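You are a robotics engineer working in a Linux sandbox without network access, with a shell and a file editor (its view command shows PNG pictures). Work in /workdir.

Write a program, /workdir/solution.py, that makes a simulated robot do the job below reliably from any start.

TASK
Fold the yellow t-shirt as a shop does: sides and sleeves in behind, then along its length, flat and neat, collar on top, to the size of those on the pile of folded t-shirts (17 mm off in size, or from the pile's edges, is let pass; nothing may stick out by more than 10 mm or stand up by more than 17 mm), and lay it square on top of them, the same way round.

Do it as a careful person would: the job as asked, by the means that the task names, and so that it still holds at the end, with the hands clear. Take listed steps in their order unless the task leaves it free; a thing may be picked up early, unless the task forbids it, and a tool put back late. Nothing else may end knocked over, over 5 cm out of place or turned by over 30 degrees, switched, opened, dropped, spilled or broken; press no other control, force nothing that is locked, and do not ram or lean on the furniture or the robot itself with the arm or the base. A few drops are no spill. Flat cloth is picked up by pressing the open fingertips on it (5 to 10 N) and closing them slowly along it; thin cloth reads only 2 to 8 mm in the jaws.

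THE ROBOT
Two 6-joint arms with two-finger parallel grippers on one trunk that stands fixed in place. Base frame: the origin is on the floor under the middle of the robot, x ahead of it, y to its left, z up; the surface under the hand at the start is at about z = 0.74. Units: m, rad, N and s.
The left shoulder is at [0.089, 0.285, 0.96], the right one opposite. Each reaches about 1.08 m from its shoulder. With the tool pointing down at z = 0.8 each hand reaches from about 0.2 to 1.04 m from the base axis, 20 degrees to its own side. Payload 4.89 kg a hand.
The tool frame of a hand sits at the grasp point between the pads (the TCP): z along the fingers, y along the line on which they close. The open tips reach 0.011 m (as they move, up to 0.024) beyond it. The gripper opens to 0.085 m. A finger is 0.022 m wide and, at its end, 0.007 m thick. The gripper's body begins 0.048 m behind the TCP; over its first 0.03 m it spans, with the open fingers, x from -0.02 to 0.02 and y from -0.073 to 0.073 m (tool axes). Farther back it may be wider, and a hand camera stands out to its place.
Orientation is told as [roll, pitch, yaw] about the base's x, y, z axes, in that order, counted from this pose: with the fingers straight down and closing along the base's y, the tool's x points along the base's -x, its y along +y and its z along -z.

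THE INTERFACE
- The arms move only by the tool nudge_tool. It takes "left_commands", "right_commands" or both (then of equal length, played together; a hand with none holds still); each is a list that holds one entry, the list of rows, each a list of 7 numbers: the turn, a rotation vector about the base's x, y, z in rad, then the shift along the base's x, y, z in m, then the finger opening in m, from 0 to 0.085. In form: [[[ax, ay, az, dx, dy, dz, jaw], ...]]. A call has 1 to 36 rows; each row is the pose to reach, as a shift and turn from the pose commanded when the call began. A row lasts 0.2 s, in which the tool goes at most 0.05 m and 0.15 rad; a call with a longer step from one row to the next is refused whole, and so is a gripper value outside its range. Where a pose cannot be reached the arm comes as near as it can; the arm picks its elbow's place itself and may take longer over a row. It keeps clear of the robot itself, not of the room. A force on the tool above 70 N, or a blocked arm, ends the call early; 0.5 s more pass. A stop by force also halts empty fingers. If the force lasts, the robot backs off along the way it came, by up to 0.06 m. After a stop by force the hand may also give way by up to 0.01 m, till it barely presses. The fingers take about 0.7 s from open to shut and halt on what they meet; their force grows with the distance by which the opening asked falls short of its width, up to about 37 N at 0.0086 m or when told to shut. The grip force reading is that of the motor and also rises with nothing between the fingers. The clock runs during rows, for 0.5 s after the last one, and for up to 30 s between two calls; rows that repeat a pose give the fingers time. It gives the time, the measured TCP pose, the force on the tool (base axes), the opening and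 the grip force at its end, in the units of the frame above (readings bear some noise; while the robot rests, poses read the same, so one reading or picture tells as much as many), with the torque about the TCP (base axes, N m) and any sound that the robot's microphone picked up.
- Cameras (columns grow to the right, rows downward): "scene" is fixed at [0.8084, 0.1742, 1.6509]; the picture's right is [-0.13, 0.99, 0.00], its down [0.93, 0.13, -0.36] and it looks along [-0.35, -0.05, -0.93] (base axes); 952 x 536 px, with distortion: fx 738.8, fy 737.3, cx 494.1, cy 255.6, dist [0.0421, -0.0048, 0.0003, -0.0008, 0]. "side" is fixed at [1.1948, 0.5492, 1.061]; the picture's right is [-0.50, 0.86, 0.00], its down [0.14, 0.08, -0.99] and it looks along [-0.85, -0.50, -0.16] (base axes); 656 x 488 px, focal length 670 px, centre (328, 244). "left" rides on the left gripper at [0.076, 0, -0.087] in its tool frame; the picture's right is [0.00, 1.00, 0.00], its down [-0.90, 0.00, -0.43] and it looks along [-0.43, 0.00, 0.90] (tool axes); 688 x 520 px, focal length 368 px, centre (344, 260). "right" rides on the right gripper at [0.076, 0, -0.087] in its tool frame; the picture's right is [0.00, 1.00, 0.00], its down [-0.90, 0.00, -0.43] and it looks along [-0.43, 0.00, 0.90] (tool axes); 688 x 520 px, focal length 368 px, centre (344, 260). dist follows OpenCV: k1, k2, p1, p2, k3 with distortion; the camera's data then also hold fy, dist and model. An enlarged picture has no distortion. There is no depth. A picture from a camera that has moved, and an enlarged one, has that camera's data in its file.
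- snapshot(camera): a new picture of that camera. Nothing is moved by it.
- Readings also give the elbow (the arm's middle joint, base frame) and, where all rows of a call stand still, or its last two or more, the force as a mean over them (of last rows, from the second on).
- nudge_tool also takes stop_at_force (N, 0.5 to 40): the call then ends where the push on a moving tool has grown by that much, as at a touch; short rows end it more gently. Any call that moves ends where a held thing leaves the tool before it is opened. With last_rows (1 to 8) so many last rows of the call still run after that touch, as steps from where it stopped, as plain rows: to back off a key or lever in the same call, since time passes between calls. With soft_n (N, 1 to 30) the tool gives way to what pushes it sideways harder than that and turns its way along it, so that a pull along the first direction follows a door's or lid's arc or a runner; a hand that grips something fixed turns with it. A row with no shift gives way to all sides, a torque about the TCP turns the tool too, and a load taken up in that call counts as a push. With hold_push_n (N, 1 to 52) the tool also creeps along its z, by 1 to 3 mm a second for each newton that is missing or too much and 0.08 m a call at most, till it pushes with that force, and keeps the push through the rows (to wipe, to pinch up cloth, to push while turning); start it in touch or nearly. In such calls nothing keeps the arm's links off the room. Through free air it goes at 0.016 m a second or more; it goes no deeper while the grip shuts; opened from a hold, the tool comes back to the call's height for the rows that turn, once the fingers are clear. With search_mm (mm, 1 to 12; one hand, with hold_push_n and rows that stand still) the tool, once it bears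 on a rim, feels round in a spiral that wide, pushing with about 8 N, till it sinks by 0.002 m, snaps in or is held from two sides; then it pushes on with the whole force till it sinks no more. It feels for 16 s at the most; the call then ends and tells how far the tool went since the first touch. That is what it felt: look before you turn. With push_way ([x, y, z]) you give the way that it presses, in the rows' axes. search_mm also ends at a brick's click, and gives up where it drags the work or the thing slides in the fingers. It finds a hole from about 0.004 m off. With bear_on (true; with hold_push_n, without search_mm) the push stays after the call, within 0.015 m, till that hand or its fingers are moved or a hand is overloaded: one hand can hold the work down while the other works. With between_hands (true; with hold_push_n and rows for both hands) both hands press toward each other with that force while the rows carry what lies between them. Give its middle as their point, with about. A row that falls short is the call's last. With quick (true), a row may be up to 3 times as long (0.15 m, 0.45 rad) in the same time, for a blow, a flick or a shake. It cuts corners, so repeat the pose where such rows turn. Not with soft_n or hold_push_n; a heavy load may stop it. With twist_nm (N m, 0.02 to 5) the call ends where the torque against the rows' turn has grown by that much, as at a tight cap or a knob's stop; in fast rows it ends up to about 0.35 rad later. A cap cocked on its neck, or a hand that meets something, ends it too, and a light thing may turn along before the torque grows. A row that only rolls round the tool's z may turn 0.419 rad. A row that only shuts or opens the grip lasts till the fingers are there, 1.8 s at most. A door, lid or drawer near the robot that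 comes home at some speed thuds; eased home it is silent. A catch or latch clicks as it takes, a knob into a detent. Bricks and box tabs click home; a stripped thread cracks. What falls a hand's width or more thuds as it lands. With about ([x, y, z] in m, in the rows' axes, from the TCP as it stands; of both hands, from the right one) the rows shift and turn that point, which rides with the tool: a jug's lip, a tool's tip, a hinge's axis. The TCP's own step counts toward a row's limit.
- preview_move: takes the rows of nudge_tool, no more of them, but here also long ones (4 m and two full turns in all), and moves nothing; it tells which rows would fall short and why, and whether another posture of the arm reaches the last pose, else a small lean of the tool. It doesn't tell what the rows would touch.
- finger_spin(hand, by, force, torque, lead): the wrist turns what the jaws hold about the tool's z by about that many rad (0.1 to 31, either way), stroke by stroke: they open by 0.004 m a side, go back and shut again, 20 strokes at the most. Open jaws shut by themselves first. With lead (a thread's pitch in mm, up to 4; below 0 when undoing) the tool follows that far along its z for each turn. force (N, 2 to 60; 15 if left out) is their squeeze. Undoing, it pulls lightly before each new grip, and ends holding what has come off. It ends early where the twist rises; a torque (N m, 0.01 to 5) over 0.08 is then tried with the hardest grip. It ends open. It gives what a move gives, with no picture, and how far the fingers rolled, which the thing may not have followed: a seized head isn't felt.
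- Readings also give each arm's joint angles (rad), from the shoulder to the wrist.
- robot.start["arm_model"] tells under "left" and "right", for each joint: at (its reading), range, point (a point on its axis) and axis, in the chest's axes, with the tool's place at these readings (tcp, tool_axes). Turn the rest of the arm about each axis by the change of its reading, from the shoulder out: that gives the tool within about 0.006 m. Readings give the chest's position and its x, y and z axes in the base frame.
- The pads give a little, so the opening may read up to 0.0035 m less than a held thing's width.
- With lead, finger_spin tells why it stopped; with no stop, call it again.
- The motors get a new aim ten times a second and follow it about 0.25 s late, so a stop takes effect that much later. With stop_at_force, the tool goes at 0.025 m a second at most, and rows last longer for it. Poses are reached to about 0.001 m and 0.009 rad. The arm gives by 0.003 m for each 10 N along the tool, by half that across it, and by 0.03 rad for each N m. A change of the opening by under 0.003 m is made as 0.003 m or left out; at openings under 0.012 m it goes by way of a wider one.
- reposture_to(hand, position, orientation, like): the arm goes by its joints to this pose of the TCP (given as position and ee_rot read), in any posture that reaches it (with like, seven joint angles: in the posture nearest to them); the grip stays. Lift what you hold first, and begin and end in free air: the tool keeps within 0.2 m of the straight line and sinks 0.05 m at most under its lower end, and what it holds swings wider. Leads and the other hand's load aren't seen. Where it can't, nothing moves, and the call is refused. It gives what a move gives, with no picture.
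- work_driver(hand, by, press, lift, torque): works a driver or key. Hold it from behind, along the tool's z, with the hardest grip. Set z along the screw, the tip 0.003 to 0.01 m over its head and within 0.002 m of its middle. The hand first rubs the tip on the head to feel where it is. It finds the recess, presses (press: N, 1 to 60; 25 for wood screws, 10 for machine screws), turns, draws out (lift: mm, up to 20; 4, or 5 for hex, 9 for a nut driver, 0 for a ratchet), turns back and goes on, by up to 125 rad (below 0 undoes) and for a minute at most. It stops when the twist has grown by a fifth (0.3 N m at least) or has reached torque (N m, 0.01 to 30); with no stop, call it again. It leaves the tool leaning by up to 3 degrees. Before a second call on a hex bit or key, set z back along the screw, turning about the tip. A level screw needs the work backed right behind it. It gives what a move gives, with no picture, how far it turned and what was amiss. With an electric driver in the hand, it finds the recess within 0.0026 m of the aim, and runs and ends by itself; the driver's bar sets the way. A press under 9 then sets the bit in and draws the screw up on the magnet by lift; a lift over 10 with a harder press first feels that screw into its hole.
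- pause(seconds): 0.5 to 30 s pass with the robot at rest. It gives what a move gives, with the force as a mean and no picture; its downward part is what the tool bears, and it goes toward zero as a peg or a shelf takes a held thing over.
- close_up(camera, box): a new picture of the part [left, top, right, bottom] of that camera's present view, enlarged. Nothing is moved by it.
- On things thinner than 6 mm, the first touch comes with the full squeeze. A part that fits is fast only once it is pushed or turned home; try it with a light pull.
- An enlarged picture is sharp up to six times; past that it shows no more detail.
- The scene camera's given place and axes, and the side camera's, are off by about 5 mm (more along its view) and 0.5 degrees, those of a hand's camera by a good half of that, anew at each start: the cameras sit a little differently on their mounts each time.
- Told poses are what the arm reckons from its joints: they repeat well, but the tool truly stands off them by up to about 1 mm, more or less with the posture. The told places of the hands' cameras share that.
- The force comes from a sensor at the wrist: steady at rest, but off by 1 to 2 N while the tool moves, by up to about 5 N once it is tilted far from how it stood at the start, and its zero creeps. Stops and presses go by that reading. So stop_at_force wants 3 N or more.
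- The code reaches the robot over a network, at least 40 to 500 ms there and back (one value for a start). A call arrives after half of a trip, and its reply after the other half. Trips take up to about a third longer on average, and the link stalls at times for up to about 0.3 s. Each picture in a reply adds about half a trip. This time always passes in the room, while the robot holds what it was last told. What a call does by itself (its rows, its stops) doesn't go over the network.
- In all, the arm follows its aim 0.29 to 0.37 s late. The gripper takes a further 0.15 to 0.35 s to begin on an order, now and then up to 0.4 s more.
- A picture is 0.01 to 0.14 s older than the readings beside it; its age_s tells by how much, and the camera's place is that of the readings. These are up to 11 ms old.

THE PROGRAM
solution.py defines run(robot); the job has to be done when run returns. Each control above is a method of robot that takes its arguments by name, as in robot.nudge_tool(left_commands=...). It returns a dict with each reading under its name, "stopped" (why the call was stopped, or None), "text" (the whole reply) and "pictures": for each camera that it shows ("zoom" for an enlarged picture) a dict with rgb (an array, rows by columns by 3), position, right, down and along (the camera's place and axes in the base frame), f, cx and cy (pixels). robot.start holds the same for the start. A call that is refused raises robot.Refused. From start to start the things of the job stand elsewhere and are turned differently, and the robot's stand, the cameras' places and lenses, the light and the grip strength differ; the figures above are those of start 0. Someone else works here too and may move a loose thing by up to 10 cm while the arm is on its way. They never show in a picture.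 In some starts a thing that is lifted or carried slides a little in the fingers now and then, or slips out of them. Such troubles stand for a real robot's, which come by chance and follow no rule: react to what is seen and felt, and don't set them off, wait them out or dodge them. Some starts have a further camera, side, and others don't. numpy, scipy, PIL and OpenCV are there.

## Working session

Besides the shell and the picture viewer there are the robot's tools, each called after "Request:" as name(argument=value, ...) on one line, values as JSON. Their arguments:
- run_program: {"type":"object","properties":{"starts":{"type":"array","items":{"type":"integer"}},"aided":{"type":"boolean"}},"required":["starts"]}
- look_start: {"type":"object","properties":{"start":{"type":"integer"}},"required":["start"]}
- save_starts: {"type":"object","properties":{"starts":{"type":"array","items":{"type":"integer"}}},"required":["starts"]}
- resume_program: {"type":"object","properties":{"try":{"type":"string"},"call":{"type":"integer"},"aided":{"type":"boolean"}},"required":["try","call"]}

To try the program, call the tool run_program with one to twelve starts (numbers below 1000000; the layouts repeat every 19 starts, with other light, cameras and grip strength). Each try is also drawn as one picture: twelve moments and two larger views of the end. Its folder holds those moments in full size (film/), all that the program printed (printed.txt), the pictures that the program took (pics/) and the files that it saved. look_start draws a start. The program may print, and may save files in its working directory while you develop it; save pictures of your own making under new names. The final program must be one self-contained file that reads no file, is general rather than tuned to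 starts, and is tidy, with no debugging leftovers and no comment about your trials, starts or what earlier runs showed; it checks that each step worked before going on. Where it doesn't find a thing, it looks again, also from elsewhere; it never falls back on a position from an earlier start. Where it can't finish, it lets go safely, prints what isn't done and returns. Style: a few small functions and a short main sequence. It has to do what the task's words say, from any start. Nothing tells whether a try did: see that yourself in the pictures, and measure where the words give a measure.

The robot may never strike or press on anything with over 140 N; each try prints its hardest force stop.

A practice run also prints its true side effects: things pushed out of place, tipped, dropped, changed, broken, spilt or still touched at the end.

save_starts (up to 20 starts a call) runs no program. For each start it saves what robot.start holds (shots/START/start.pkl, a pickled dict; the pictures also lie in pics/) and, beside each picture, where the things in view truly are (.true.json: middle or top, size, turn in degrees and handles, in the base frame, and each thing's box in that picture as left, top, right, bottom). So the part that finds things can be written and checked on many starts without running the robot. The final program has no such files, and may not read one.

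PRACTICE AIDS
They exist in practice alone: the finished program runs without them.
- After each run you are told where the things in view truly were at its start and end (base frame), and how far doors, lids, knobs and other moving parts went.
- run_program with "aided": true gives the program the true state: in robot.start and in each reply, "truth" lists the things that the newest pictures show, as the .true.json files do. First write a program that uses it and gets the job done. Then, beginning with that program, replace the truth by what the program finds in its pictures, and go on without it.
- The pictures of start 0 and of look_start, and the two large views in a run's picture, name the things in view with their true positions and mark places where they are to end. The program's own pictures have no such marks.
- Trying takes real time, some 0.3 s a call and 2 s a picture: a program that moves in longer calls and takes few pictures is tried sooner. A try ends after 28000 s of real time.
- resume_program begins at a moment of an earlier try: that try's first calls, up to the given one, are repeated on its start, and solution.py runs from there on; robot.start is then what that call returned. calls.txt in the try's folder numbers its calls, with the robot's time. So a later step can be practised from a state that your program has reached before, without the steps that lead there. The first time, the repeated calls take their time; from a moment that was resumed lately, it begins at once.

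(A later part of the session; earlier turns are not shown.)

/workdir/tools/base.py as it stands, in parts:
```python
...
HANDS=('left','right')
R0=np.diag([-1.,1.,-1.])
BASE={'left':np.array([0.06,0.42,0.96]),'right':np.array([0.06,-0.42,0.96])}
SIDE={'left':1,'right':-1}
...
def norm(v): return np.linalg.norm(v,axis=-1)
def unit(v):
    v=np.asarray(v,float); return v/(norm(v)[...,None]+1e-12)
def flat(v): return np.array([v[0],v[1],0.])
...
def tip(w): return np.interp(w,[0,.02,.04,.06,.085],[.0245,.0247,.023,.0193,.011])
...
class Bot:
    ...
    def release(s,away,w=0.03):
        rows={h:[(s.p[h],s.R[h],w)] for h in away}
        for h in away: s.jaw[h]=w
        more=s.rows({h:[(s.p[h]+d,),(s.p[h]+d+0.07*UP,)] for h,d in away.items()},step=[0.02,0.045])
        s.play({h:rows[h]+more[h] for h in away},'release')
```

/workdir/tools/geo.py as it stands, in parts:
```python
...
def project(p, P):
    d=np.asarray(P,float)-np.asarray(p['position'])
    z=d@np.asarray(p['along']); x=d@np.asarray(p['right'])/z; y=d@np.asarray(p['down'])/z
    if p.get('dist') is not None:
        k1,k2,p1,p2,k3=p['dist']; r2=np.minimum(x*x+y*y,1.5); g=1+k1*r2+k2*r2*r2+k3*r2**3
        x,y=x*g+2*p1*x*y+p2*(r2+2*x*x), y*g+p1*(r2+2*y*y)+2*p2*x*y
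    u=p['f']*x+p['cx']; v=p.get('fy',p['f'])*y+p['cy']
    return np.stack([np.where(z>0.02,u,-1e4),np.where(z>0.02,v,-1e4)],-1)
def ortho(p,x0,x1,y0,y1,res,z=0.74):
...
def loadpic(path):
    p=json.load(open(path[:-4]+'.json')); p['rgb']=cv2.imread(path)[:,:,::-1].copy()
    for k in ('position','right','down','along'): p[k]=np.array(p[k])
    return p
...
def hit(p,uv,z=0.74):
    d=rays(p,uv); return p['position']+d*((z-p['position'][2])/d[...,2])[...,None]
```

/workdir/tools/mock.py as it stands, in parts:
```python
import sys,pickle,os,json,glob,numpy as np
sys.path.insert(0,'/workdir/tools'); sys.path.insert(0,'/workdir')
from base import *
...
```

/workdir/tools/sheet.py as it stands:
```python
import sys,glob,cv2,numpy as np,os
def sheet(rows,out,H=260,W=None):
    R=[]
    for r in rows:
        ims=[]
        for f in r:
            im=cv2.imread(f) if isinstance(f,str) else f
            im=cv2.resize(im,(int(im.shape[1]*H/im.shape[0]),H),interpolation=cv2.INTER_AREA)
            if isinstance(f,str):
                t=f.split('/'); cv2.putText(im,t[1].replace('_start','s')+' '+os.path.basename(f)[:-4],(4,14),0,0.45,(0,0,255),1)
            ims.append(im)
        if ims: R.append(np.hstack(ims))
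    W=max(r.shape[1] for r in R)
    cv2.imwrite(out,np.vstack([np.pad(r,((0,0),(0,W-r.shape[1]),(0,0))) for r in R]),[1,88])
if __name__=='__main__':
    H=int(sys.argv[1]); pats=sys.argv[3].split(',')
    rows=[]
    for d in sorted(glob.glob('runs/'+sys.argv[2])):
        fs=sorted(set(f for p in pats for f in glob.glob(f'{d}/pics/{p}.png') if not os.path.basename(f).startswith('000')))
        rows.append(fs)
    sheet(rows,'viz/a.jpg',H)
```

Request:
run_program(starts=[0,1,2,3,4,15], aided=true)

```text
start 0: the program ran to its end; ended at 51 s after 23 calls; force stops 1, the hardest at 90 N; side effects: pressed on the robot itself with the arm or base; picture: runs/005_start0/film.png
truly, at the start (base frame, m): yellow t-shirt middle [0.686, 0.063, 0.766], its own corners (two of the hem, then the upper outer ends) [[0.696, 0.046, 0.741], [0.706, 0.113, 0.741], [0.712, 0.154, 0.745], [0.691, -0.036, 0.741]], the middle of its top edge [0.759, 0.152, 0.741], 24% lying open; folded blue t-shirt middle [0.931, 0.26, 0.771], turned -137.0 degrees
truly, at the end (base frame, m): yellow t-shirt middle [0.714, 0.045, 0.747], its own corners (two of the hem, then the upper outer ends) [[0.655, 0.077, 0.746], [0.693, 0.184, 0.742], [0.491, -0.053, 0.741], [0.9, -0.007, 0.76]], the middle of its top edge [0.738, -0.135, 0.742], 66% lying open

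start 1: the program ran to its end; ended at 37 s after 23 calls; force stops 1, the hardest at 84 N; side effects: none; picture: runs/005_start1/film.png
truly, at the start (base frame, m): yellow t-shirt middle [0.739, 0.079, 0.766], its own corners (two of the hem, then the upper outer ends) [[0.742, 0.06, 0.741], [0.776, 0.118, 0.741], [0.797, 0.155, 0.745], [0.707, -0.015, 0.741]], the middle of its top edge [0.839, 0.135, 0.741], 24% lying open; folded blue t-shirt middle [0.946, 0.327, 0.771], turned -128.0 degrees
truly, at the end (base frame, m): yellow t-shirt middle [0.75, 0.018, 0.747], its own corners (two of the hem, then the upper outer ends) [[0.691, 0.038, 0.746], [0.722, 0.145, 0.741], [0.532, -0.076, 0.741], [0.94, -0.022, 0.763]], the middle of its top edge [0.776, -0.154, 0.742], 65% lying open

start 2: the program ran to its end; ended at 46 s after 23 calls; force stops 2, the hardest at 89 N; side effects: none; picture: runs/005_start2/film.png
truly, at the start (base frame, m): yellow t-shirt middle [0.706, 0.119, 0.766], its own corners (two of the hem, then the upper outer ends) [[0.712, 0.101, 0.741], [0.737, 0.163, 0.741], [0.753, 0.202, 0.745], [0.687, 0.022, 0.741]], the middle of its top edge [0.798, 0.189, 0.741], 24% lying open
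truly, at the end (base frame, m): yellow t-shirt middle [0.707, 0.049, 0.747], its own corners (two of the hem, then the upper outer ends) [[0.643, 0.078, 0.747], [0.677, 0.197, 0.741], [0.493, -0.062, 0.741], [0.905, 0.02, 0.76]], the middle of its top edge [0.74, -0.129, 0.742], 65% lying open

start 3: the program ran to its end; ended at 46 s after 23 calls; force stops 0; side effects: none; picture: runs/005_start3/film.png
truly, at the start (base frame, m): yellow t-shirt middle [0.713, 0.102, 0.766], its own corners (two of the hem, then the upper outer ends) [[0.718, 0.084, 0.741], [0.744, 0.146, 0.741], [0.759, 0.185, 0.745], [0.694, 0.005, 0.741]], the middle of its top edge [0.804, 0.171, 0.741], 24% lying open
truly, at the end (base frame, m): yellow t-shirt middle [0.782, -0.017, 0.746], its own corners (two of the hem, then the upper outer ends) [[0.775, -0.25, 0.743], [0.543, -0.1, 0.752], [0.647, 0.189, 0.75], [0.889, -0.065, 0.741]], the middle of its top edge [0.85, 0.116, 0.742], 77% lying open

start 4: the program ran to its end; ended at 99 s after 47 calls; force stops 0; side effects: none; picture: runs/005_start4/film.png
truly, at the start (base frame, m): yellow t-shirt middle [0.712, -0.006, 0.766], its own corners (two of the hem, then the upper outer ends) [[0.713, -0.025, 0.741], [0.751, 0.03, 0.741], [0.775, 0.065, 0.745], [0.673, -0.097, 0.741]], the middle of its top edge [0.816, 0.043, 0.741], 24% lying open
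truly, at the end (base frame, m): yellow t-shirt middle [0.774, 0.0, 0.751], its own corners (two of the hem, then the upper outer ends) [[0.743, -0.219, 0.747], [0.567, -0.081, 0.749], [0.821, 0.064, 0.777], [0.821, -0.007, 0.751]], the middle of its top edge [0.836, 0.129, 0.742], 46% lying open

start 15: the program ran to its end; ended at 100 s after 47 calls; force stops 0; side effects: none; picture: runs/005_start15/film.png
truly, at the start (base frame, m): yellow t-shirt middle [0.617, 0.132, 0.766], its own corners (two of the hem, then the upper outer ends) [[0.622, 0.114, 0.741], [0.649, 0.176, 0.741], [0.665, 0.214, 0.745], [0.597, 0.035, 0.741]], the middle of its top edge [0.71, 0.2, 0.741], 24% lying open; folded blue t-shirt middle [0.882, 0.325, 0.771], turned -151.0 degrees; folded green t-shirt middle [0.889, 0.318, 0.75], turned -153.0 degrees
truly, at the end (base frame, m): yellow t-shirt middle [0.621, -0.04, 0.749], its own corners (two of the hem, then the upper outer ends) [[0.535, -0.256, 0.753], [0.449, -0.161, 0.757], [0.575, 0.087, 0.741], [0.708, -0.037, 0.752]], the middle of its top edge [0.74, 0.088, 0.742], 59% lying open
```

```bash
cd /workdir; for s in 0 2 15; do echo == $s; grep -v '^      K\|snap' runs/005_start$s/log.txt | cut -c1-260 | head -16; done; cat > tools/osheet.py <<'E'
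import sys,glob,os; sys.path.insert(0,'/workdir/tools')
from geo import *
from sheet import sheet
def yellow(rgb):
    hsv=cv2.cvtColor(rgb,cv2.COLOR_RGB2HSV)
    return (hsv[...,0]>14)&(hsv[...,0]<34)&(hsv[...,1]>135)&(hsv[...,2]>50)
def top(f,size=0.6,px=400,z=0.745):
    p=loadpic(f); m=yellow(p['rgb']).astype(np.uint8)
    n,l,st,c=cv2.connectedComponentsWithStats(m)
    if n<2: return np.zeros((px,px,3),np.uint8)
    r,cc=np.nonzero(l==1+st[1:,4].argmax()); P=hit(p,np.stack([cc,r],1)[::7].astype(float),z); c=(P.min(0)+P.max(0))/2
    im,ok=ortho(p,c[0]-size/2,c[0]+size/2,c[1]-size/2,c[1]+size/2,size/px,z); im=im[:px,:px,::-1].copy()
    t=f.split('/'); cv2.putText(im,t[-3].replace('_start','s')+' '+os.path.basename(f)[:-4],(4,14),0,0.45,(0,0,255),1)
    return im
if __name__=='__main__':
    px=int(sys.argv[1]); size=float(sys.argv[4]) if len(sys.argv)>4 else 0.6
    rows=[[top(f,size,px) for f in sorted(set(f for p in sys.argv[3].split(',') for f in glob.glob(f'{d}/pics/{p}.png'))) if '/000_' not in f] for d in sorted(glob.glob('runs/'+sys.argv[2]))]
    if len(sys.argv)>5:
        a=sum(rows,[]); n=int(sys.argv[5]); rows=[a[i:i+n] for i in range(0,len(a),n)]
    sheet(rows,'viz/a.jpg',px)
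E
python3 tools/osheet.py 380 '005_*' '*right' 0.6 5
```

```text
== 0
[1 t=2.9 w=4] over | l [0.6362, 0.1476, 0.8106] F[0.0, -0.5, 1.0] j0.04 | r [0.6922, -0.0541, 0.8095] F[0.4, -0.3, 0.6] j0.04  
[2 t=10.4 w=165] pinch | l [0.6372, 0.1477, 0.7678] F[0.6, -1.5, 10.3] j0.0036 | r [0.6933, -0.054, 0.768] F[0.0, 0.0, 10.0] j0.0041  
[3 t=13.8 w=241] lift | l [0.3635, -0.0498, 1.1401] F[1.3, -0.9, 0.0] j0.0036 | r [0.6179, -0.3038, 1.1401] F[-1.0, 0.6, -0.4] j0.0036  
[4 t=15.9 w=273] spread | l [0.3535, -0.0382, 1.1398] F[1.8, -2.1, -0.2] j0.0036 | r [0.6285, -0.3146, 1.1407] F[-1.4, 1.8, -0.4] j0.0036 stopped in row 1 (right hand): the force on the tool changed by as much as was asked; the  
[6 t=20.1 w=355] lay | l [0.6552, 0.2515, 0.7752] F[1.1, -2.4, 0.9] j0.0036 | r [0.9195, -0.0118, 0.775] F[-1.4, 0.5, 0.8] j0.0036  
[7 t=22.8 w=399] release | l [0.676, 0.2731, 0.8607] F[-0.5, -0.8, -0.3] j0.0304 | r [0.9408, 0.0089, 0.859] F[1.7, -0.7, 0.3] j0.0304  
[8 t=26.9 w=409] look | l [0.143, 0.283, 1.0394] F[0.0, 0.0, 0.7] j0.0853 | r [0.611, -0.0564, 1.1395] F[-1.0, 0.2, -0.2] j0.0853  
[11 t=32.0 w=421] over | l [0.6893, 0.1692, 0.9236] F[-26.0, 13.3, -0.2] j0.0351 | r [0.6758, 0.081, 0.929] F[25.2, -13.6, 1.5] j0.0349  
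   SHORT ['right hand out of reach, approached as far as the arm can: row 14 (row 14: the arm would meet the other arm; short by 0.003 m and 0.0 rad)', "left joints allow a turn about the tool's z of: [1.222, -4.712]", "right joints allow a turn about the tool
[12 t=33.5 w=423] pinch | l [0.6874, 0.1678, 0.9137] F[-35.3, 13.3, 11.5] j0.0351 | r [0.6765, 0.0788, 0.9196] F[35.0, -13.8, -10.4] j0.0349  
   SHORT ['right hand out of reach, approached as far as the arm can: row 1 (row 1: the arm would meet the other arm; short by 0.013 m and 0.07 rad)', "left joints allow a turn about the tool's z of: [1.222, -4.712]", "right joints allow a turn about the tool'
[13 t=35.4 w=428] lift | l [0.6831, 0.1689, 0.9046] F[-38.0, 14.4, 12.5] j0.0 | r [0.6769, 0.0783, 0.911] F[37.7, -14.5, -11.4] j0.0  
   SHORT ['left hand out of reach, approached as far as the arm can: row 1 (row 1: the arm would meet the other arm; short by 0.011 m and 0.017 rad)', 'right hand out of reach, approached as far as the arm can: row 1 (row 1: the arm would meet the other arm; s
[14 t=36.7 w=432] spread | l [0.6831, 0.1681, 0.9023] F[-0.6, -0.1, -0.1] j0.0 | r [0.6768, 0.0779, 0.9103] F[1.0, -0.8, -0.2] j0.0 stopped in row 2 (left hand): the force on the tool changed by as much as was asked (hand  
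[16 t=39.5 w=439] lay | l [0.6498, 0.1584, 0.8967] F[-2.2, -1.4, -0.3] j0.0099 | r [0.6938, 0.0811, 0.9058] F[0.1, 0.6, 0.9] j0.0 stopped in row 8 (left hand): the force on the tool passed its limit at 90 N (the readings 
[17 t=43.0 w=445] release | l [0.6502, 0.1518, 0.9306] F[4.0, -1.0, -2.3] j0.03 | r [0.7224, 0.0436, 0.9153] F[-0.8, 1.8, -0.1] j0.03 stopped in row 10 (right hand): the arm was blocked (forearm on the other arm); the comman 
== 2
[1 t=2.8 w=4] over | l [0.6775, 0.2138, 0.8102] F[-0.1, 0.0, -0.1] j0.04 | r [0.683, 0.0038, 0.8102] F[-0.5, -0.4, 0.4] j0.04  
[2 t=6.3 w=79] pinch | l [0.6778, 0.2131, 0.7678] F[-0.8, -1.4, 10.2] j0.0036 | r [0.6846, 0.0043, 0.7682] F[0.0, 0.9, 9.0] j0.0032  
[3 t=9.7 w=150] lift | l [0.3663, -0.0527, 1.14] F[1.5, -0.8, -0.3] j0.0036 | r [0.6202, -0.3071, 1.1401] F[-1.7, 1.5, -0.3] j0.0032  
[4 t=11.2 w=175] spread | l [0.3594, -0.0453, 1.1394] F[2.2, -1.8, -0.4] j0.0036 | r [0.6274, -0.3135, 1.1397] F[-1.9, 1.7, -0.1] j0.0032 stopped in row 1 (right hand): the force on the tool changed by as much as was asked; the  
[6 t=14.7 w=248] lay | l [0.6614, 0.2456, 0.7767] F[-0.7, -2.7, 0.5] j0.0036 | r [0.9187, -0.0111, 0.7764] F[-1.8, -0.1, 1.5] j0.0032  
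[7 t=17.1 w=281] release | l [0.6832, 0.2676, 0.8611] F[-1.6, -1.4, 0.0] j0.0296 | r [0.9406, 0.01, 0.8595] F[0.6, -1.4, 0.0] j0.0304  
[8 t=21.0 w=290] look | l [0.1469, 0.2803, 1.0402] F[0.1, -0.1, 0.1] j0.0852 | r [0.6138, -0.0595, 1.1403] F[0.0, 0.1, -0.6] j0.0852  
[11 t=25.0 w=299] over | l [0.7305, -0.013, 0.9544] F[7.4, 4.8, 3.4] j0.0348 | r [0.6446, -0.1089, 0.9561] F[-6.9, -7.4, -11.4] j0.0352 stopped in row 16 (right hand): the force on the tool passed its limit at 89 N (the readin 
[12 t=26.9 w=302] pinch | l [0.7573, -0.0297, 0.8834] F[0.4, -0.2, 0.5] j0.0348 | r [0.6472, -0.1075, 0.8855] F[1.2, -1.3, 0.1] j0.0356 stopped in row 7 (right hand): the force on the tool passed its limit at 73 N (the reading 
[13 t=31.3 w=312] lift | l [0.7048, 0.1978, 1.2069] F[-0.1, 0.0, -0.1] j0.0 | r [0.8735, 0.0356, 1.1988] F[0.6, -2.1, 0.2] j0.0  
   SHORT ["left joints allow a turn about the tool's z of: [2.269, -3.665]", "right joints allow a turn about the tool's z of: [1.745, -4.189]", 'stops so far: 2, the hardest at 89 N']
[14 t=34.8 w=320] spread | l [0.6615, 0.2463, 1.18] F[0.2, 0.0, 0.4] j0.0 | r [0.9201, -0.0114, 1.1805] F[0.4, -1.7, 0.0] j0.0  
[16 t=38.7 w=330] lay | l [0.3695, -0.0566, 0.7751] F[1.9, 1.4, 0.3] j0.0 | r [0.6175, -0.303, 0.7757] F[0.8, -1.8, 0.7] j0.0  
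[17 t=41.1 w=334] release | l [0.3486, -0.078, 0.8608] F[2.3, 1.1, 0.2] j0.03 | r [0.5962, -0.324, 0.8601] F[0.3, -1.4, 0.5] j0.03  
[18 t=45.6 w=342] look | l [0.1471, 0.2801, 1.0404] F[0.2, 0.3, -0.1] j0.0852 | r [0.6145, -0.0597, 1.1402] F[-0.1, 0.0, -0.4] j0.0852  
== 15
[1 t=2.8 w=15] over | l [0.698, 0.2237, 0.8094] F[0.1, 0.4, 0.4] j0.0405 | r [0.5933, 0.0163, 0.8101] F[-0.1, 0.3, 0.4] j0.0399  
[2 t=9.7 w=184] pinch | l [0.6992, 0.2227, 0.7683] F[0.1, -2.6, 10.5] j0.0053 | r [0.5942, 0.0171, 0.7672] F[0.4, 1.2, 8.5] j0.0041  
[3 t=13.0 w=261] lift | l [0.3778, -0.0633, 1.1424] F[23.3, -22.0, -0.3] j0.0024 | r [0.6191, -0.3056, 1.1399] F[-23.3, 22.9, -0.1] j0.0041  
[4 t=14.4 w=289] spread | l [0.3718, -0.0572, 1.1411] F[7.9, -7.5, -0.2] j0.0015 | r [0.6235, -0.3119, 1.14] F[-8.0, 8.0, -0.8] j0.0036 stopped in row 1 (left hand): the force on the tool changed by as much as was asked; the c 
[6 t=18.1 w=357] lay | l [0.6751, 0.2325, 0.7751] F[6.2, -4.9, -0.3] j0.0015 | r [0.9191, -0.0093, 0.7761] F[-6.8, 5.2, 0.3] j0.0036  
[7 t=20.9 w=401] release | l [0.6942, 0.2552, 0.8584] F[0.1, 1.4, -0.7] j0.0296 | r [0.9422, 0.0105, 0.8599] F[-0.2, 0.3, -0.8] j0.0296  
[8 t=24.7 w=410] look | l [0.1508, 0.2759, 1.0388] F[-0.3, 0.7, 0.1] j0.0852 | r [0.6236, -0.0666, 1.1395] F[0.4, 0.1, -0.2] j0.0852  
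[11 t=29.2 w=424] over | l [0.5715, -0.151, 0.7985] F[0.2, 0.7, 0.5] j0.0355 | r [0.7807, -0.2252, 0.7999] F[0.0, 0.2, 0.0] j0.0348  
[12 t=36.1 w=501] pinch | l [0.5714, -0.1514, 0.7677] F[-0.7, 1.2, 9.8] j0.0032 | r [0.7809, -0.2246, 0.7658] F[-0.6, 0.2, 5.5] j0.0044  
[13 t=39.6 w=549] lift | l [0.7095, 0.1977, 1.1789] F[-0.3, 0.1, -0.7] j0.0032 | r [0.8846, 0.0261, 1.1802] F[-0.4, 0.0, -0.8] j0.0041  
[14 t=41.1 w=564] spread | l [0.7025, 0.2049, 1.1786] F[1.6, -1.4, -0.3] j0.0032 | r [0.8915, 0.0193, 1.1802] F[-1.7, 1.2, -0.8] j0.0041 stopped in row 1 (left hand): the force on the tool changed by as much as was asked; the c 
[16 t=45.8 w=624] lay | l [0.4112, -0.0956, 0.7752] F[0.6, 0.1, 0.3] j0.0032 | r [0.5877, -0.2742, 0.7749] F[0.4, 0.6, -0.2] j0.0041  
[17 t=49.1 w=655] release | l [0.3897, -0.1175, 0.8598] F[-1.0, 0.8, 0.0] j0.0299 | r [0.5663, -0.2948, 0.8599] F[0.1, 0.2, -0.8] j0.0299  
[18 t=52.7 w=662] look | l [0.152, 0.2745, 1.0399] F[0.6, 0.2, 0.3] j0.0852 | r [0.6196, -0.0655, 1.1396] F[0.0, -0.4, -0.2] j0.0848  
[24 t=57.3 w=675] over | l [0.5691, 0.0842, 0.8001] F[-0.3, 0.8, 0.5] j0.0355 | r [0.3904, -0.1111, 0.7998] F[0.2, -0.1, 0.7] j0.0352  
[25 t=61.8 w=735] pinch | l [0.5692, 0.0843, 0.7671] F[0.1, 0.6, 9.4] j0.0044 | r [0.3919, -0.1107, 0.7658] F[1.5, 0.2, 7.4] j0.0036  
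```

View /workdir/viz/a.jpg

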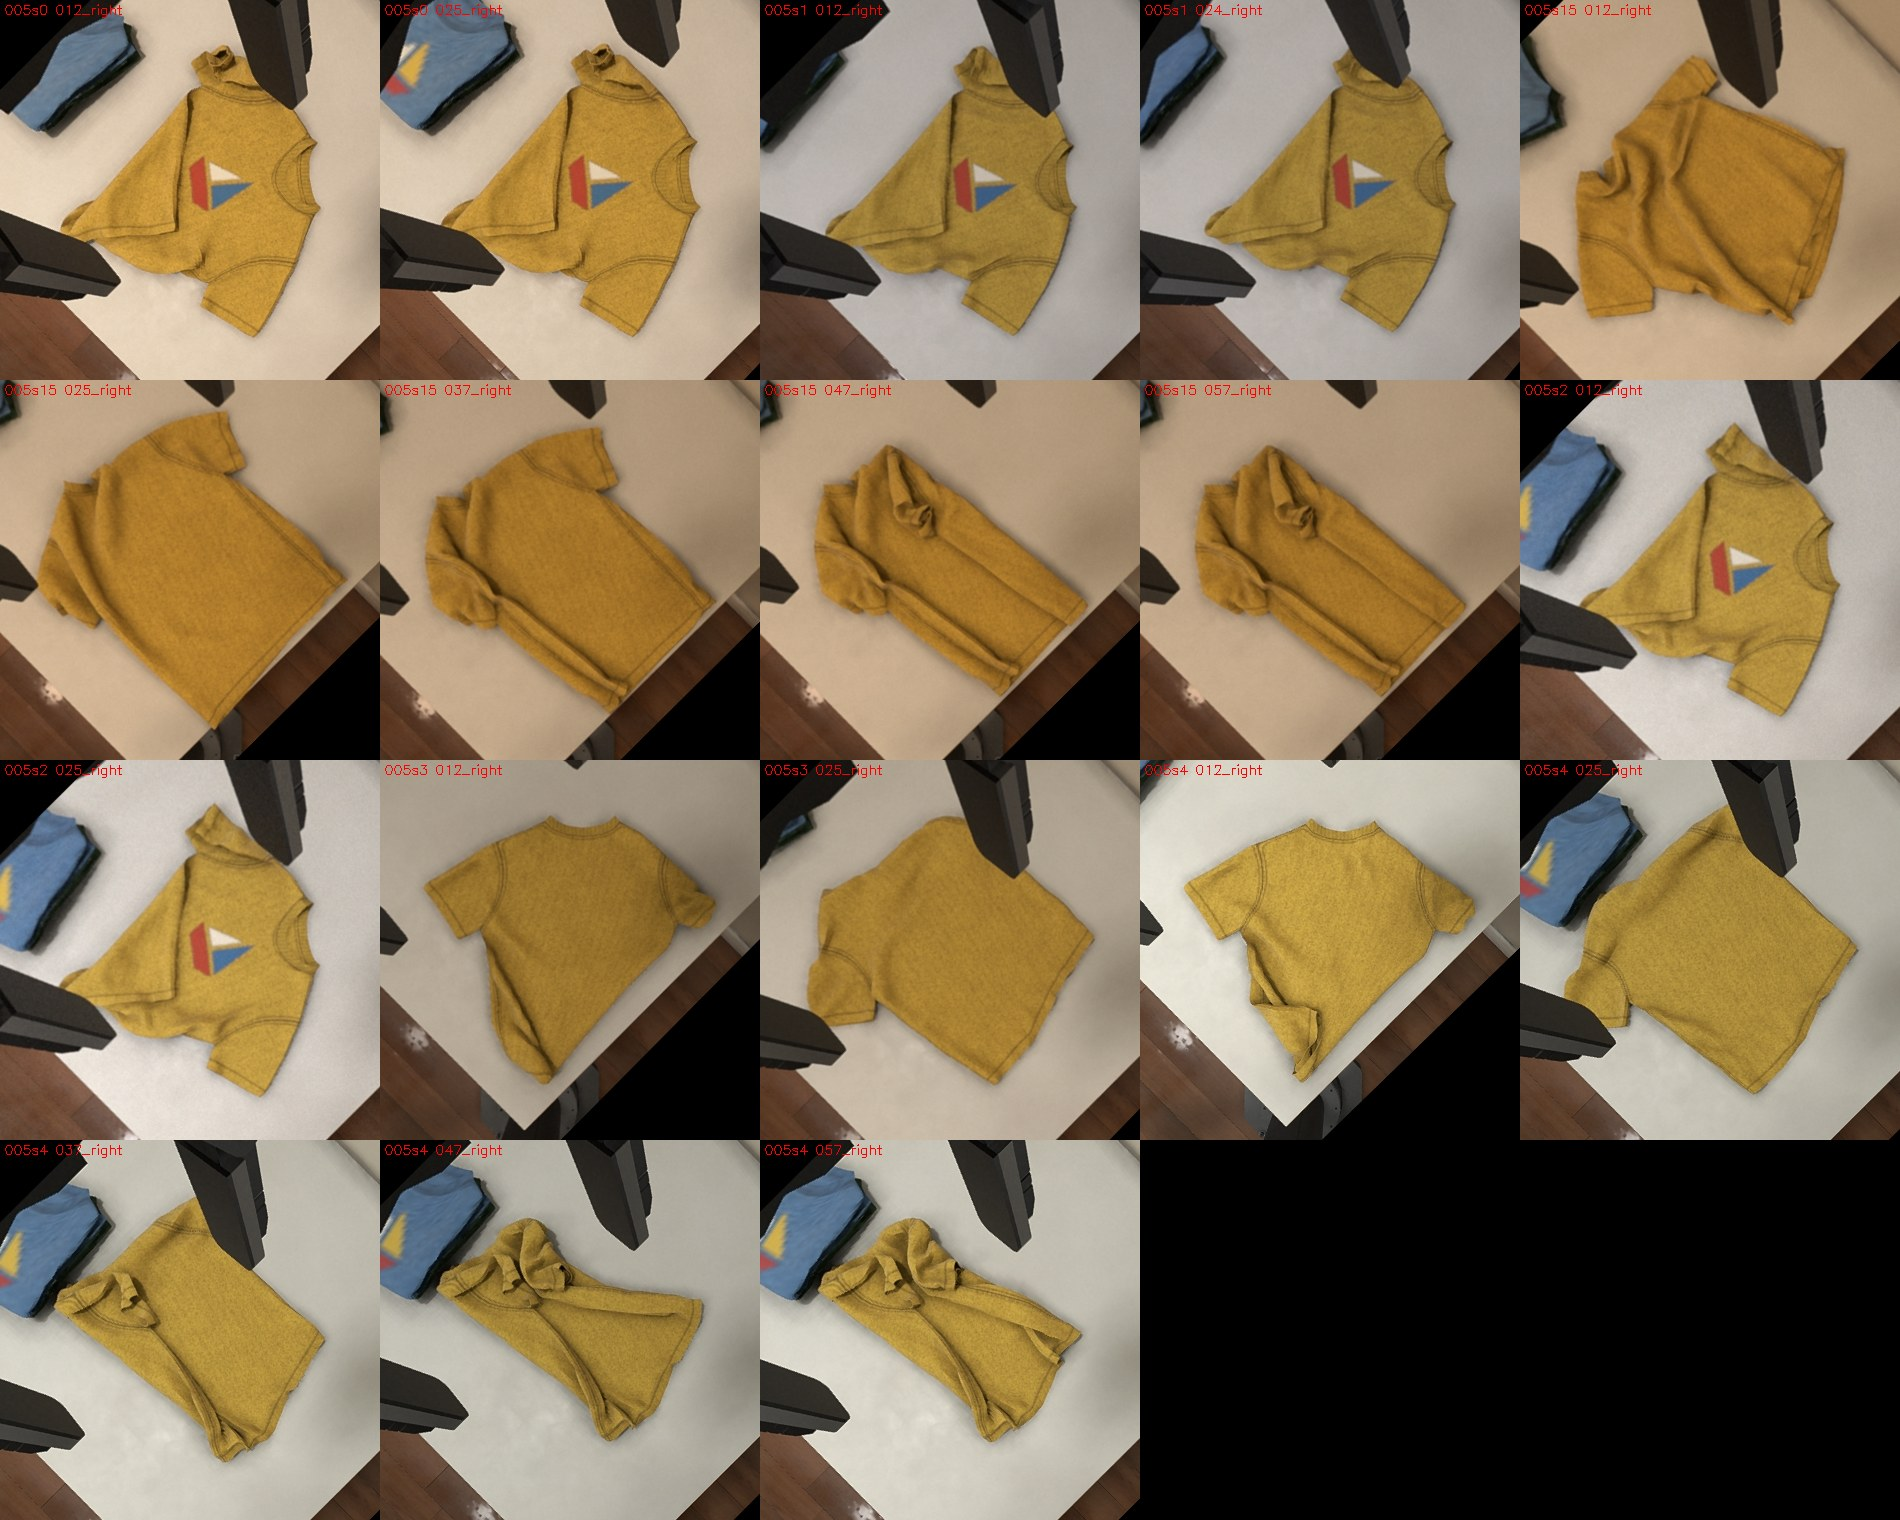

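```bash
cd /workdir
python3 - <<'E'
import sys; sys.path.insert(0,'tools')
from osheet import *
a=[top('runs/005_start15/pics/047_right.png',0.5,620),top('runs/005_start3/pics/012_right.png',0.55,620),top('runs/005_start15/pics/025_right.png',0.55,620)]
fs=sorted(glob.glob('runs/005_start15/pics/*side.png')); print(fs)
fs4=sorted(glob.glob('runs/005_start4/pics/*side.png')); print(fs4)
r2=np.hstack([cv2.resize(cv2.imread(f),(620,461)) for f in (fs[2],fs[-2],fs4[-1])])
cv2.imwrite('viz/a.jpg',np.vstack([np.hstack(a),r2]))
E
grep -A1 'pinch' runs/005_start*/log.txt | grep pinch | cut -c1-190; cat runs/005_start15/calls.txt | head -30 | tr '\n' ';'
```

```text
['runs/005_start15/pics/000_side.png', 'runs/005_start15/pics/006_side.png', 'runs/005_start15/pics/019_side.png', 'runs/005_start15/pics/027_side.png', 'runs/005_start15/pics/039_side.png', 'runs/005_start15/pics/049_side.png', 'runs/005_start15/pics/059_side.png']
['runs/005_start4/pics/000_side.png', 'runs/005_start4/pics/007_side.png', 'runs/005_start4/pics/020_side.png', 'runs/005_start4/pics/027_side.png', 'runs/005_start4/pics/039_side.png', 'runs/005_start4/pics/049_side.png', 'runs/005_start4/pics/059_side.png']
runs/005_start0/log.txt:[2 t=10.4 w=165] pinch | l [0.6372, 0.1477, 0.7678] F[0.6, -1.5, 10.3] j0.0036 | r [0.6933, -0.054, 0.768] F[0.0, 0.0, 10.0] j0.0041  
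runs/005_start0/log.txt:[12 t=33.5 w=423] pinch | l [0.6874, 0.1678, 0.9137] F[-35.3, 13.3, 11.5] j0.0351 | r [0.6765, 0.0788, 0.9196] F[35.0, -13.8, -10.4] j0.0349  
runs/005_start1/log.txt:[2 t=5.7 w=76] pinch | l [0.7244, 0.1755, 0.7678] F[-0.6, -1.5, 9.8] j0.0045 | r [0.7023, -0.0328, 0.7681] F[1.2, 0.1, 9.2] j0.0032  
runs/005_start1/log.txt:[12 t=25.1 w=310] pinch | l [0.7183, 0.1313, 0.9148] F[-31.5, 14.9, 0.8] j0.0352 | r [0.7124, 0.0408, 0.92] F[31.2, -15.9, -0.1] j0.0352  
runs/005_start15/log.txt:[2 t=9.7 w=184] pinch | l [0.6992, 0.2227, 0.7683] F[0.1, -2.6, 10.5] j0.0053 | r [0.5942, 0.0171, 0.7672] F[0.4, 1.2, 8.5] j0.0041  
runs/005_start15/log.txt:[12 t=36.1 w=501] pinch | l [0.5714, -0.1514, 0.7677] F[-0.7, 1.2, 9.8] j0.0032 | r [0.7809, -0.2246, 0.7658] F[-0.6, 0.2, 5.5] j0.0044  
runs/005_start15/log.txt:[25 t=61.8 w=735] pinch | l [0.5692, 0.0843, 0.7671] F[0.1, 0.6, 9.4] j0.0044 | r [0.3919, -0.1107, 0.7658] F[1.5, 0.2, 7.4] j0.0036  
runs/005_start15/log.txt:[33 t=79.8 w=880] pinch | l [0.1522, 0.275, 1.0399] F[-0.6, 0.2, 0.5] j0.0848 | r [0.8116, -0.119, 0.7659] F[-0.1, -0.2, 6.0] j0.0041  
runs/005_start15/log.txt:[41 t=92.9 w=960] pinch | l [0.1523, 0.2746, 1.0398] F[-0.1, 0.5, 0.6] j0.0848 | r [0.5929, -0.2796, 0.7634] F[-0.4, 0.5, 2.4] j0.0  
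runs/005_start2/log.txt:[2 t=6.3 w=79] pinch | l [0.6778, 0.2131, 0.7678] F[-0.8, -1.4, 10.2] j0.0036 | r [0.6846, 0.0043, 0.7682] F[0.0, 0.9, 9.0] j0.0032  
runs/005_start2/log.txt:[12 t=26.9 w=302] pinch | l [0.7573, -0.0297, 0.8834] F[0.4, -0.2, 0.5] j0.0348 | r [0.6472, -0.1075, 0.8855] F[1.2, -1.3, 0.1] j0.0356 stopped in row 7 (right hand):
runs/005_start3/log.txt:[2 t=6.4 w=87] pinch | l [0.6846, 0.1957, 0.7676] F[-0.6, -1.4, 9.6] j0.004 | r [0.6913, -0.0131, 0.7682] F[0.4, -0.6, 9.8] j0.004  
runs/005_start3/log.txt:[12 t=29.3 w=379] pinch | l [0.737, -0.0058, 0.7666] F[-1.6, -0.2, 7.9] j0.004 | r [0.7, -0.2471, 0.7673] F[-0.2, 0.0, 9.5] j0.004  
runs/005_start4/log.txt:[2 t=5.8 w=74] pinch | l [0.7045, 0.092, 0.7678] F[-1.0, 0.0, 9.7] j0.0041 | r [0.6671, -0.114, 0.7677] F[0.5, -0.1, 9.8] j0.0032  
runs/005_start4/log.txt:[12 t=28.6 w=357] pinch | l [0.7206, 0.0254, 0.7667] F[0.0, -1.0, 4.2] j0.0032 | r [0.6814, -0.275, 0.7665] F[-0.1, 0.2, 5.1] j0.0051  
runs/005_start4/log.txt:[25 t=56.8 w=633] pinch | l [0.6467, 0.2149, 0.7661] F[-0.3, -1.8, 6.6] j0.0032 | r [0.5478, -0.0589, 0.7667] F[0.1, 0.8, 6.7] j0.0041  
runs/005_start4/log.txt:[33 t=74.6 w=782] pinch | l [0.1857, 0.2583, 1.04] F[0.0, 0.0, -0.4] j0.0853 | r [0.9318, -0.0594, 0.7676] F[0.0, -0.4, 5.1] j0.0032  
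runs/005_start4/log.txt:[41 t=90.0 w=901] pinch | l [0.1858, 0.2589, 1.0395] F[-0.5, -0.7, -0.7] j0.0853 | r [0.7664, -0.2032, 0.7669] F[0.2, -0.7, 5.8] j0.0035  
1 2.8 s nudge_tool;2 9.7 s nudge_tool;3 13.0 s nudge_tool;4 14.4 s nudge_tool;5 14.6 s snapshot;6 18.1 s nudge_tool;7 20.9 s nudge_tool;8 24.7 s nudge_tool;9 24.9 s snapshot;10 25.1 s snapshot;11 29.2 s nudge_tool;12 36.1 s nudge_tool;13 39.6 s nudge_tool;14 41.1 s nudge_tool;15 41.2 s snapshot;16 45.8 s nudge_tool;17 49.1 s nudge_tool;18 52.7 s nudge_tool;19 52.8 s snapshot;20 53.1 s snapshot;21 53.3 s snapshot;22 53.6 s close_up;23 53.8 s close_up;24 57.3 s nudge_tool;25 61.8 s nudge_tool;26 63.6 s nudge_tool;27 65.8 s nudge_tool;28 69.2 s nudge_tool;29 69.4 s snapshot;30 69.6 s snapshot;
```

View /workdir/viz/a.jpg

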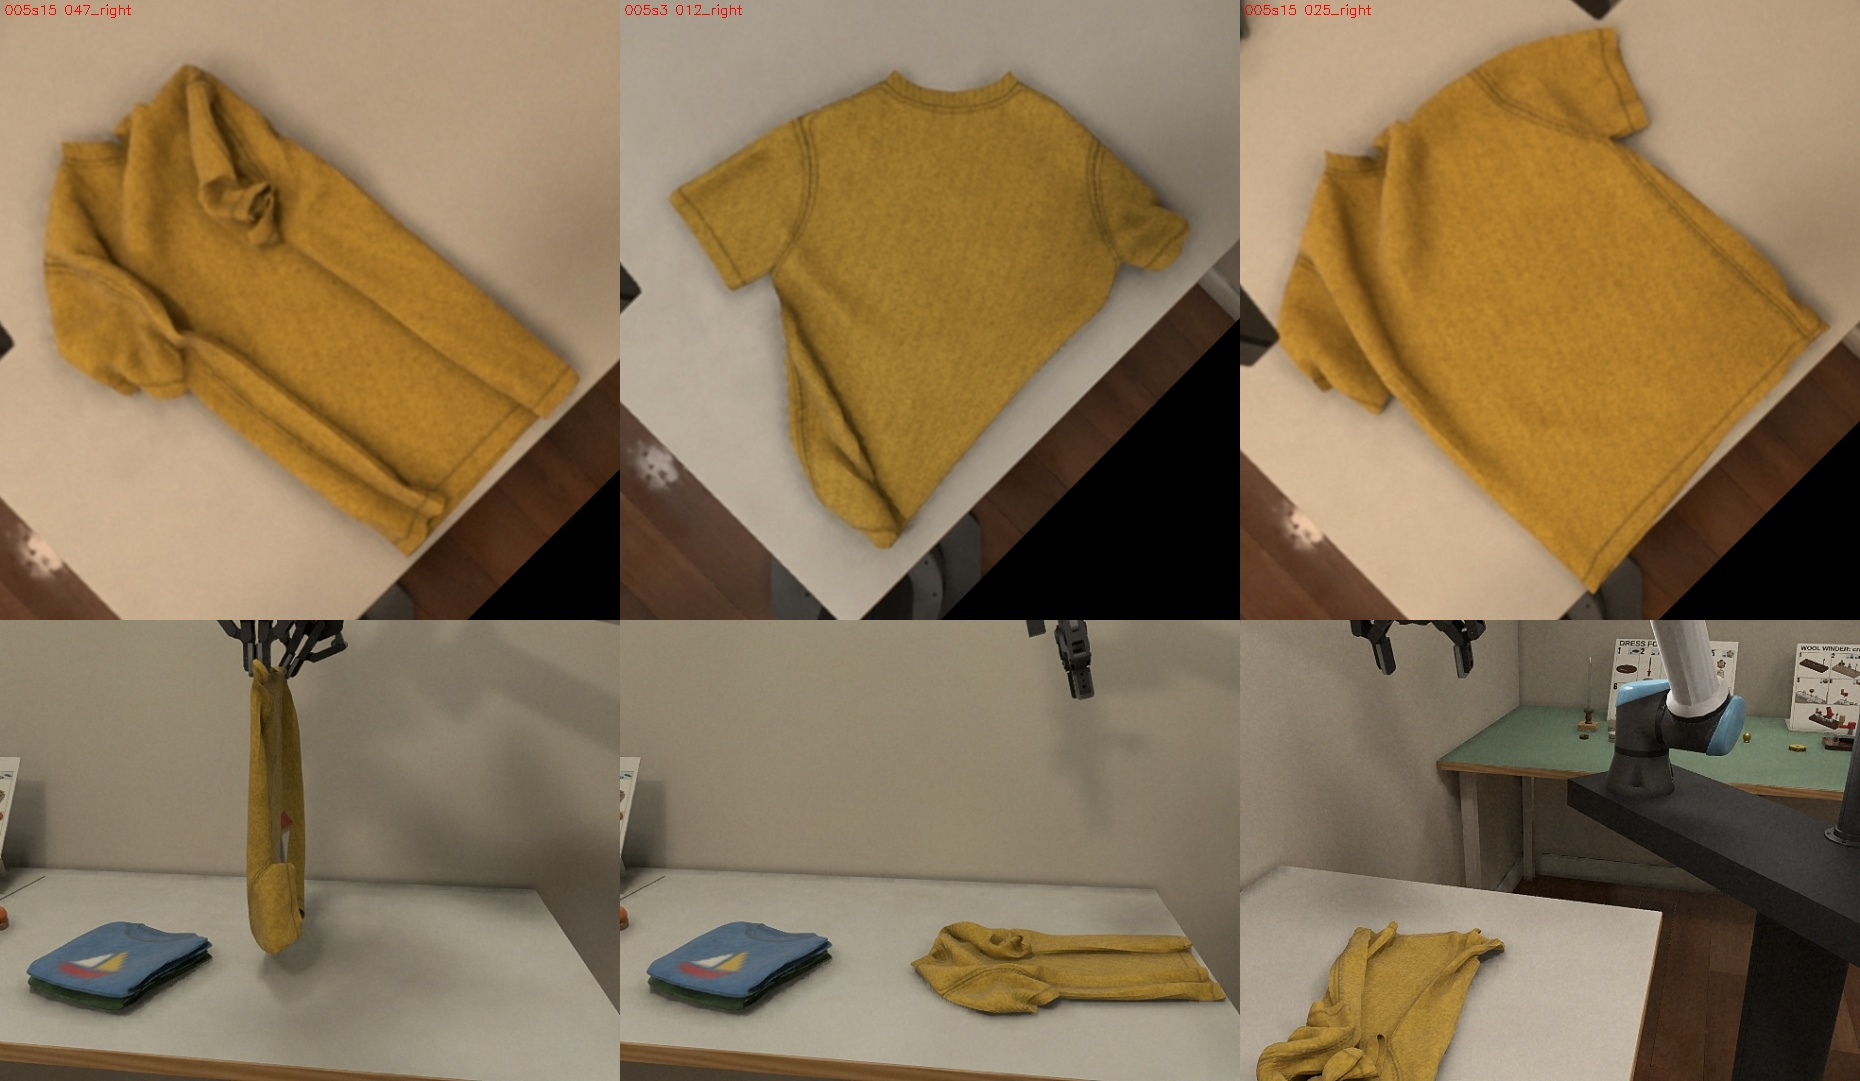

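```bash
cd /workdir; cat >> tools/base.py <<'E'
HAND_BALLS=np.array([(0,0,0.005,0.018),(0,0.035,-0.04,0.026),(0,-0.035,-0.04,0.026),(0,0.04,-0.07,0.026),(0,-0.04,-0.07,0.026),(0,0,-0.105,0.045),(0,0,-0.16,0.045),(0,0,-0.21,0.045),(0,0,-0.262,0.05),(0.08,0,-0.095,0.028),(-0.055,0,-0.10,0.03)])
def balls(hand,P,R):
    P=np.atleast_2d(P); R=R.reshape(-1,3,3)
    s=SIDE[hand]; z=R[...,2]; W=P-0.242*z-BASE[hand]
    r=np.hypot(W[:,0],W[:,1]); h=np.arctan2(W[:,1],W[:,0])+s*np.arcsin(np.minimum(1,0.134/r))
    e=np.stack([np.cos(h),np.sin(h),0*h],-1); n=np.stack([-np.sin(h),np.cos(h),0*h],-1)
    d5=unit(np.cross(z,n)); w2=W-0.1*d5; w1=w2+s*0.127*n
    a,b=(w1*e).sum(-1),w1[:,2]; D=np.minimum(np.hypot(a,b),0.816)
    up=np.arctan2(b,a)+np.arccos((D*D+0.425**2-0.392**2)/(2*0.425*D))
    el=0.425*(np.cos(up)[:,None]*e+np.sin(up)[:,None]*UP)
    arm=[w2+0.03*d5,w2-0.02*d5,(w1+w2)/2,w1+s*0.015*n]+[w1+t*(el-w1) for t in (0.18,0.36,0.54,0.72,0.88)]+[el,el-s*0.14*n]
    rad=np.r_[HAND_BALLS[:,3],[0.05]*4,[0.045]*5,0.07,0.075]
    return np.concatenate([P[:,None]+np.einsum('nij,kj->nki',R,HAND_BALLS[:,:3]),np.stack(arm,1)+BASE[hand]],1),rad
def gap(PL,RL,PR,RR):
    a,r=balls('left',PL,RL); b,_=balls('right',PR,RR)
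    return (norm(a[:,:,None]-b[:,None])-r[:,None]-r[None]).min((1,2))
E
python3 - <<'E'
import sys; sys.path.insert(0,'tools')
from base import *
from geo import *
ims=[]
for i,c in ((0,'scene'),(0,'side'),(9,'scene'),(16,'scene')):
    s=pickle.load(open(f'shots/{i}/start.pkl','rb')); p=s['pictures'][c]; im=cv2.convertScaleAbs(p['rgb'][:,:,::-1],alpha=1.6)
    for h in HANDS:
        B,r=balls(h,np.array(s[h+'_position']),R0)
        for q,rr in zip(B[0],r):
            u=project(p,q); d=(q-p['position'])@p['along']
            cv2.circle(im,(int(u[0]),int(u[1])),int(p['f']*rr/d),(0,255,0),1)
    ims.append(cv2.resize(im,(952,536)))
cv2.imwrite('viz/a.jpg',np.vstack([np.hstack(ims[:2]),np.hstack(ims[2:])]))
E
```

```text
(no output)
```

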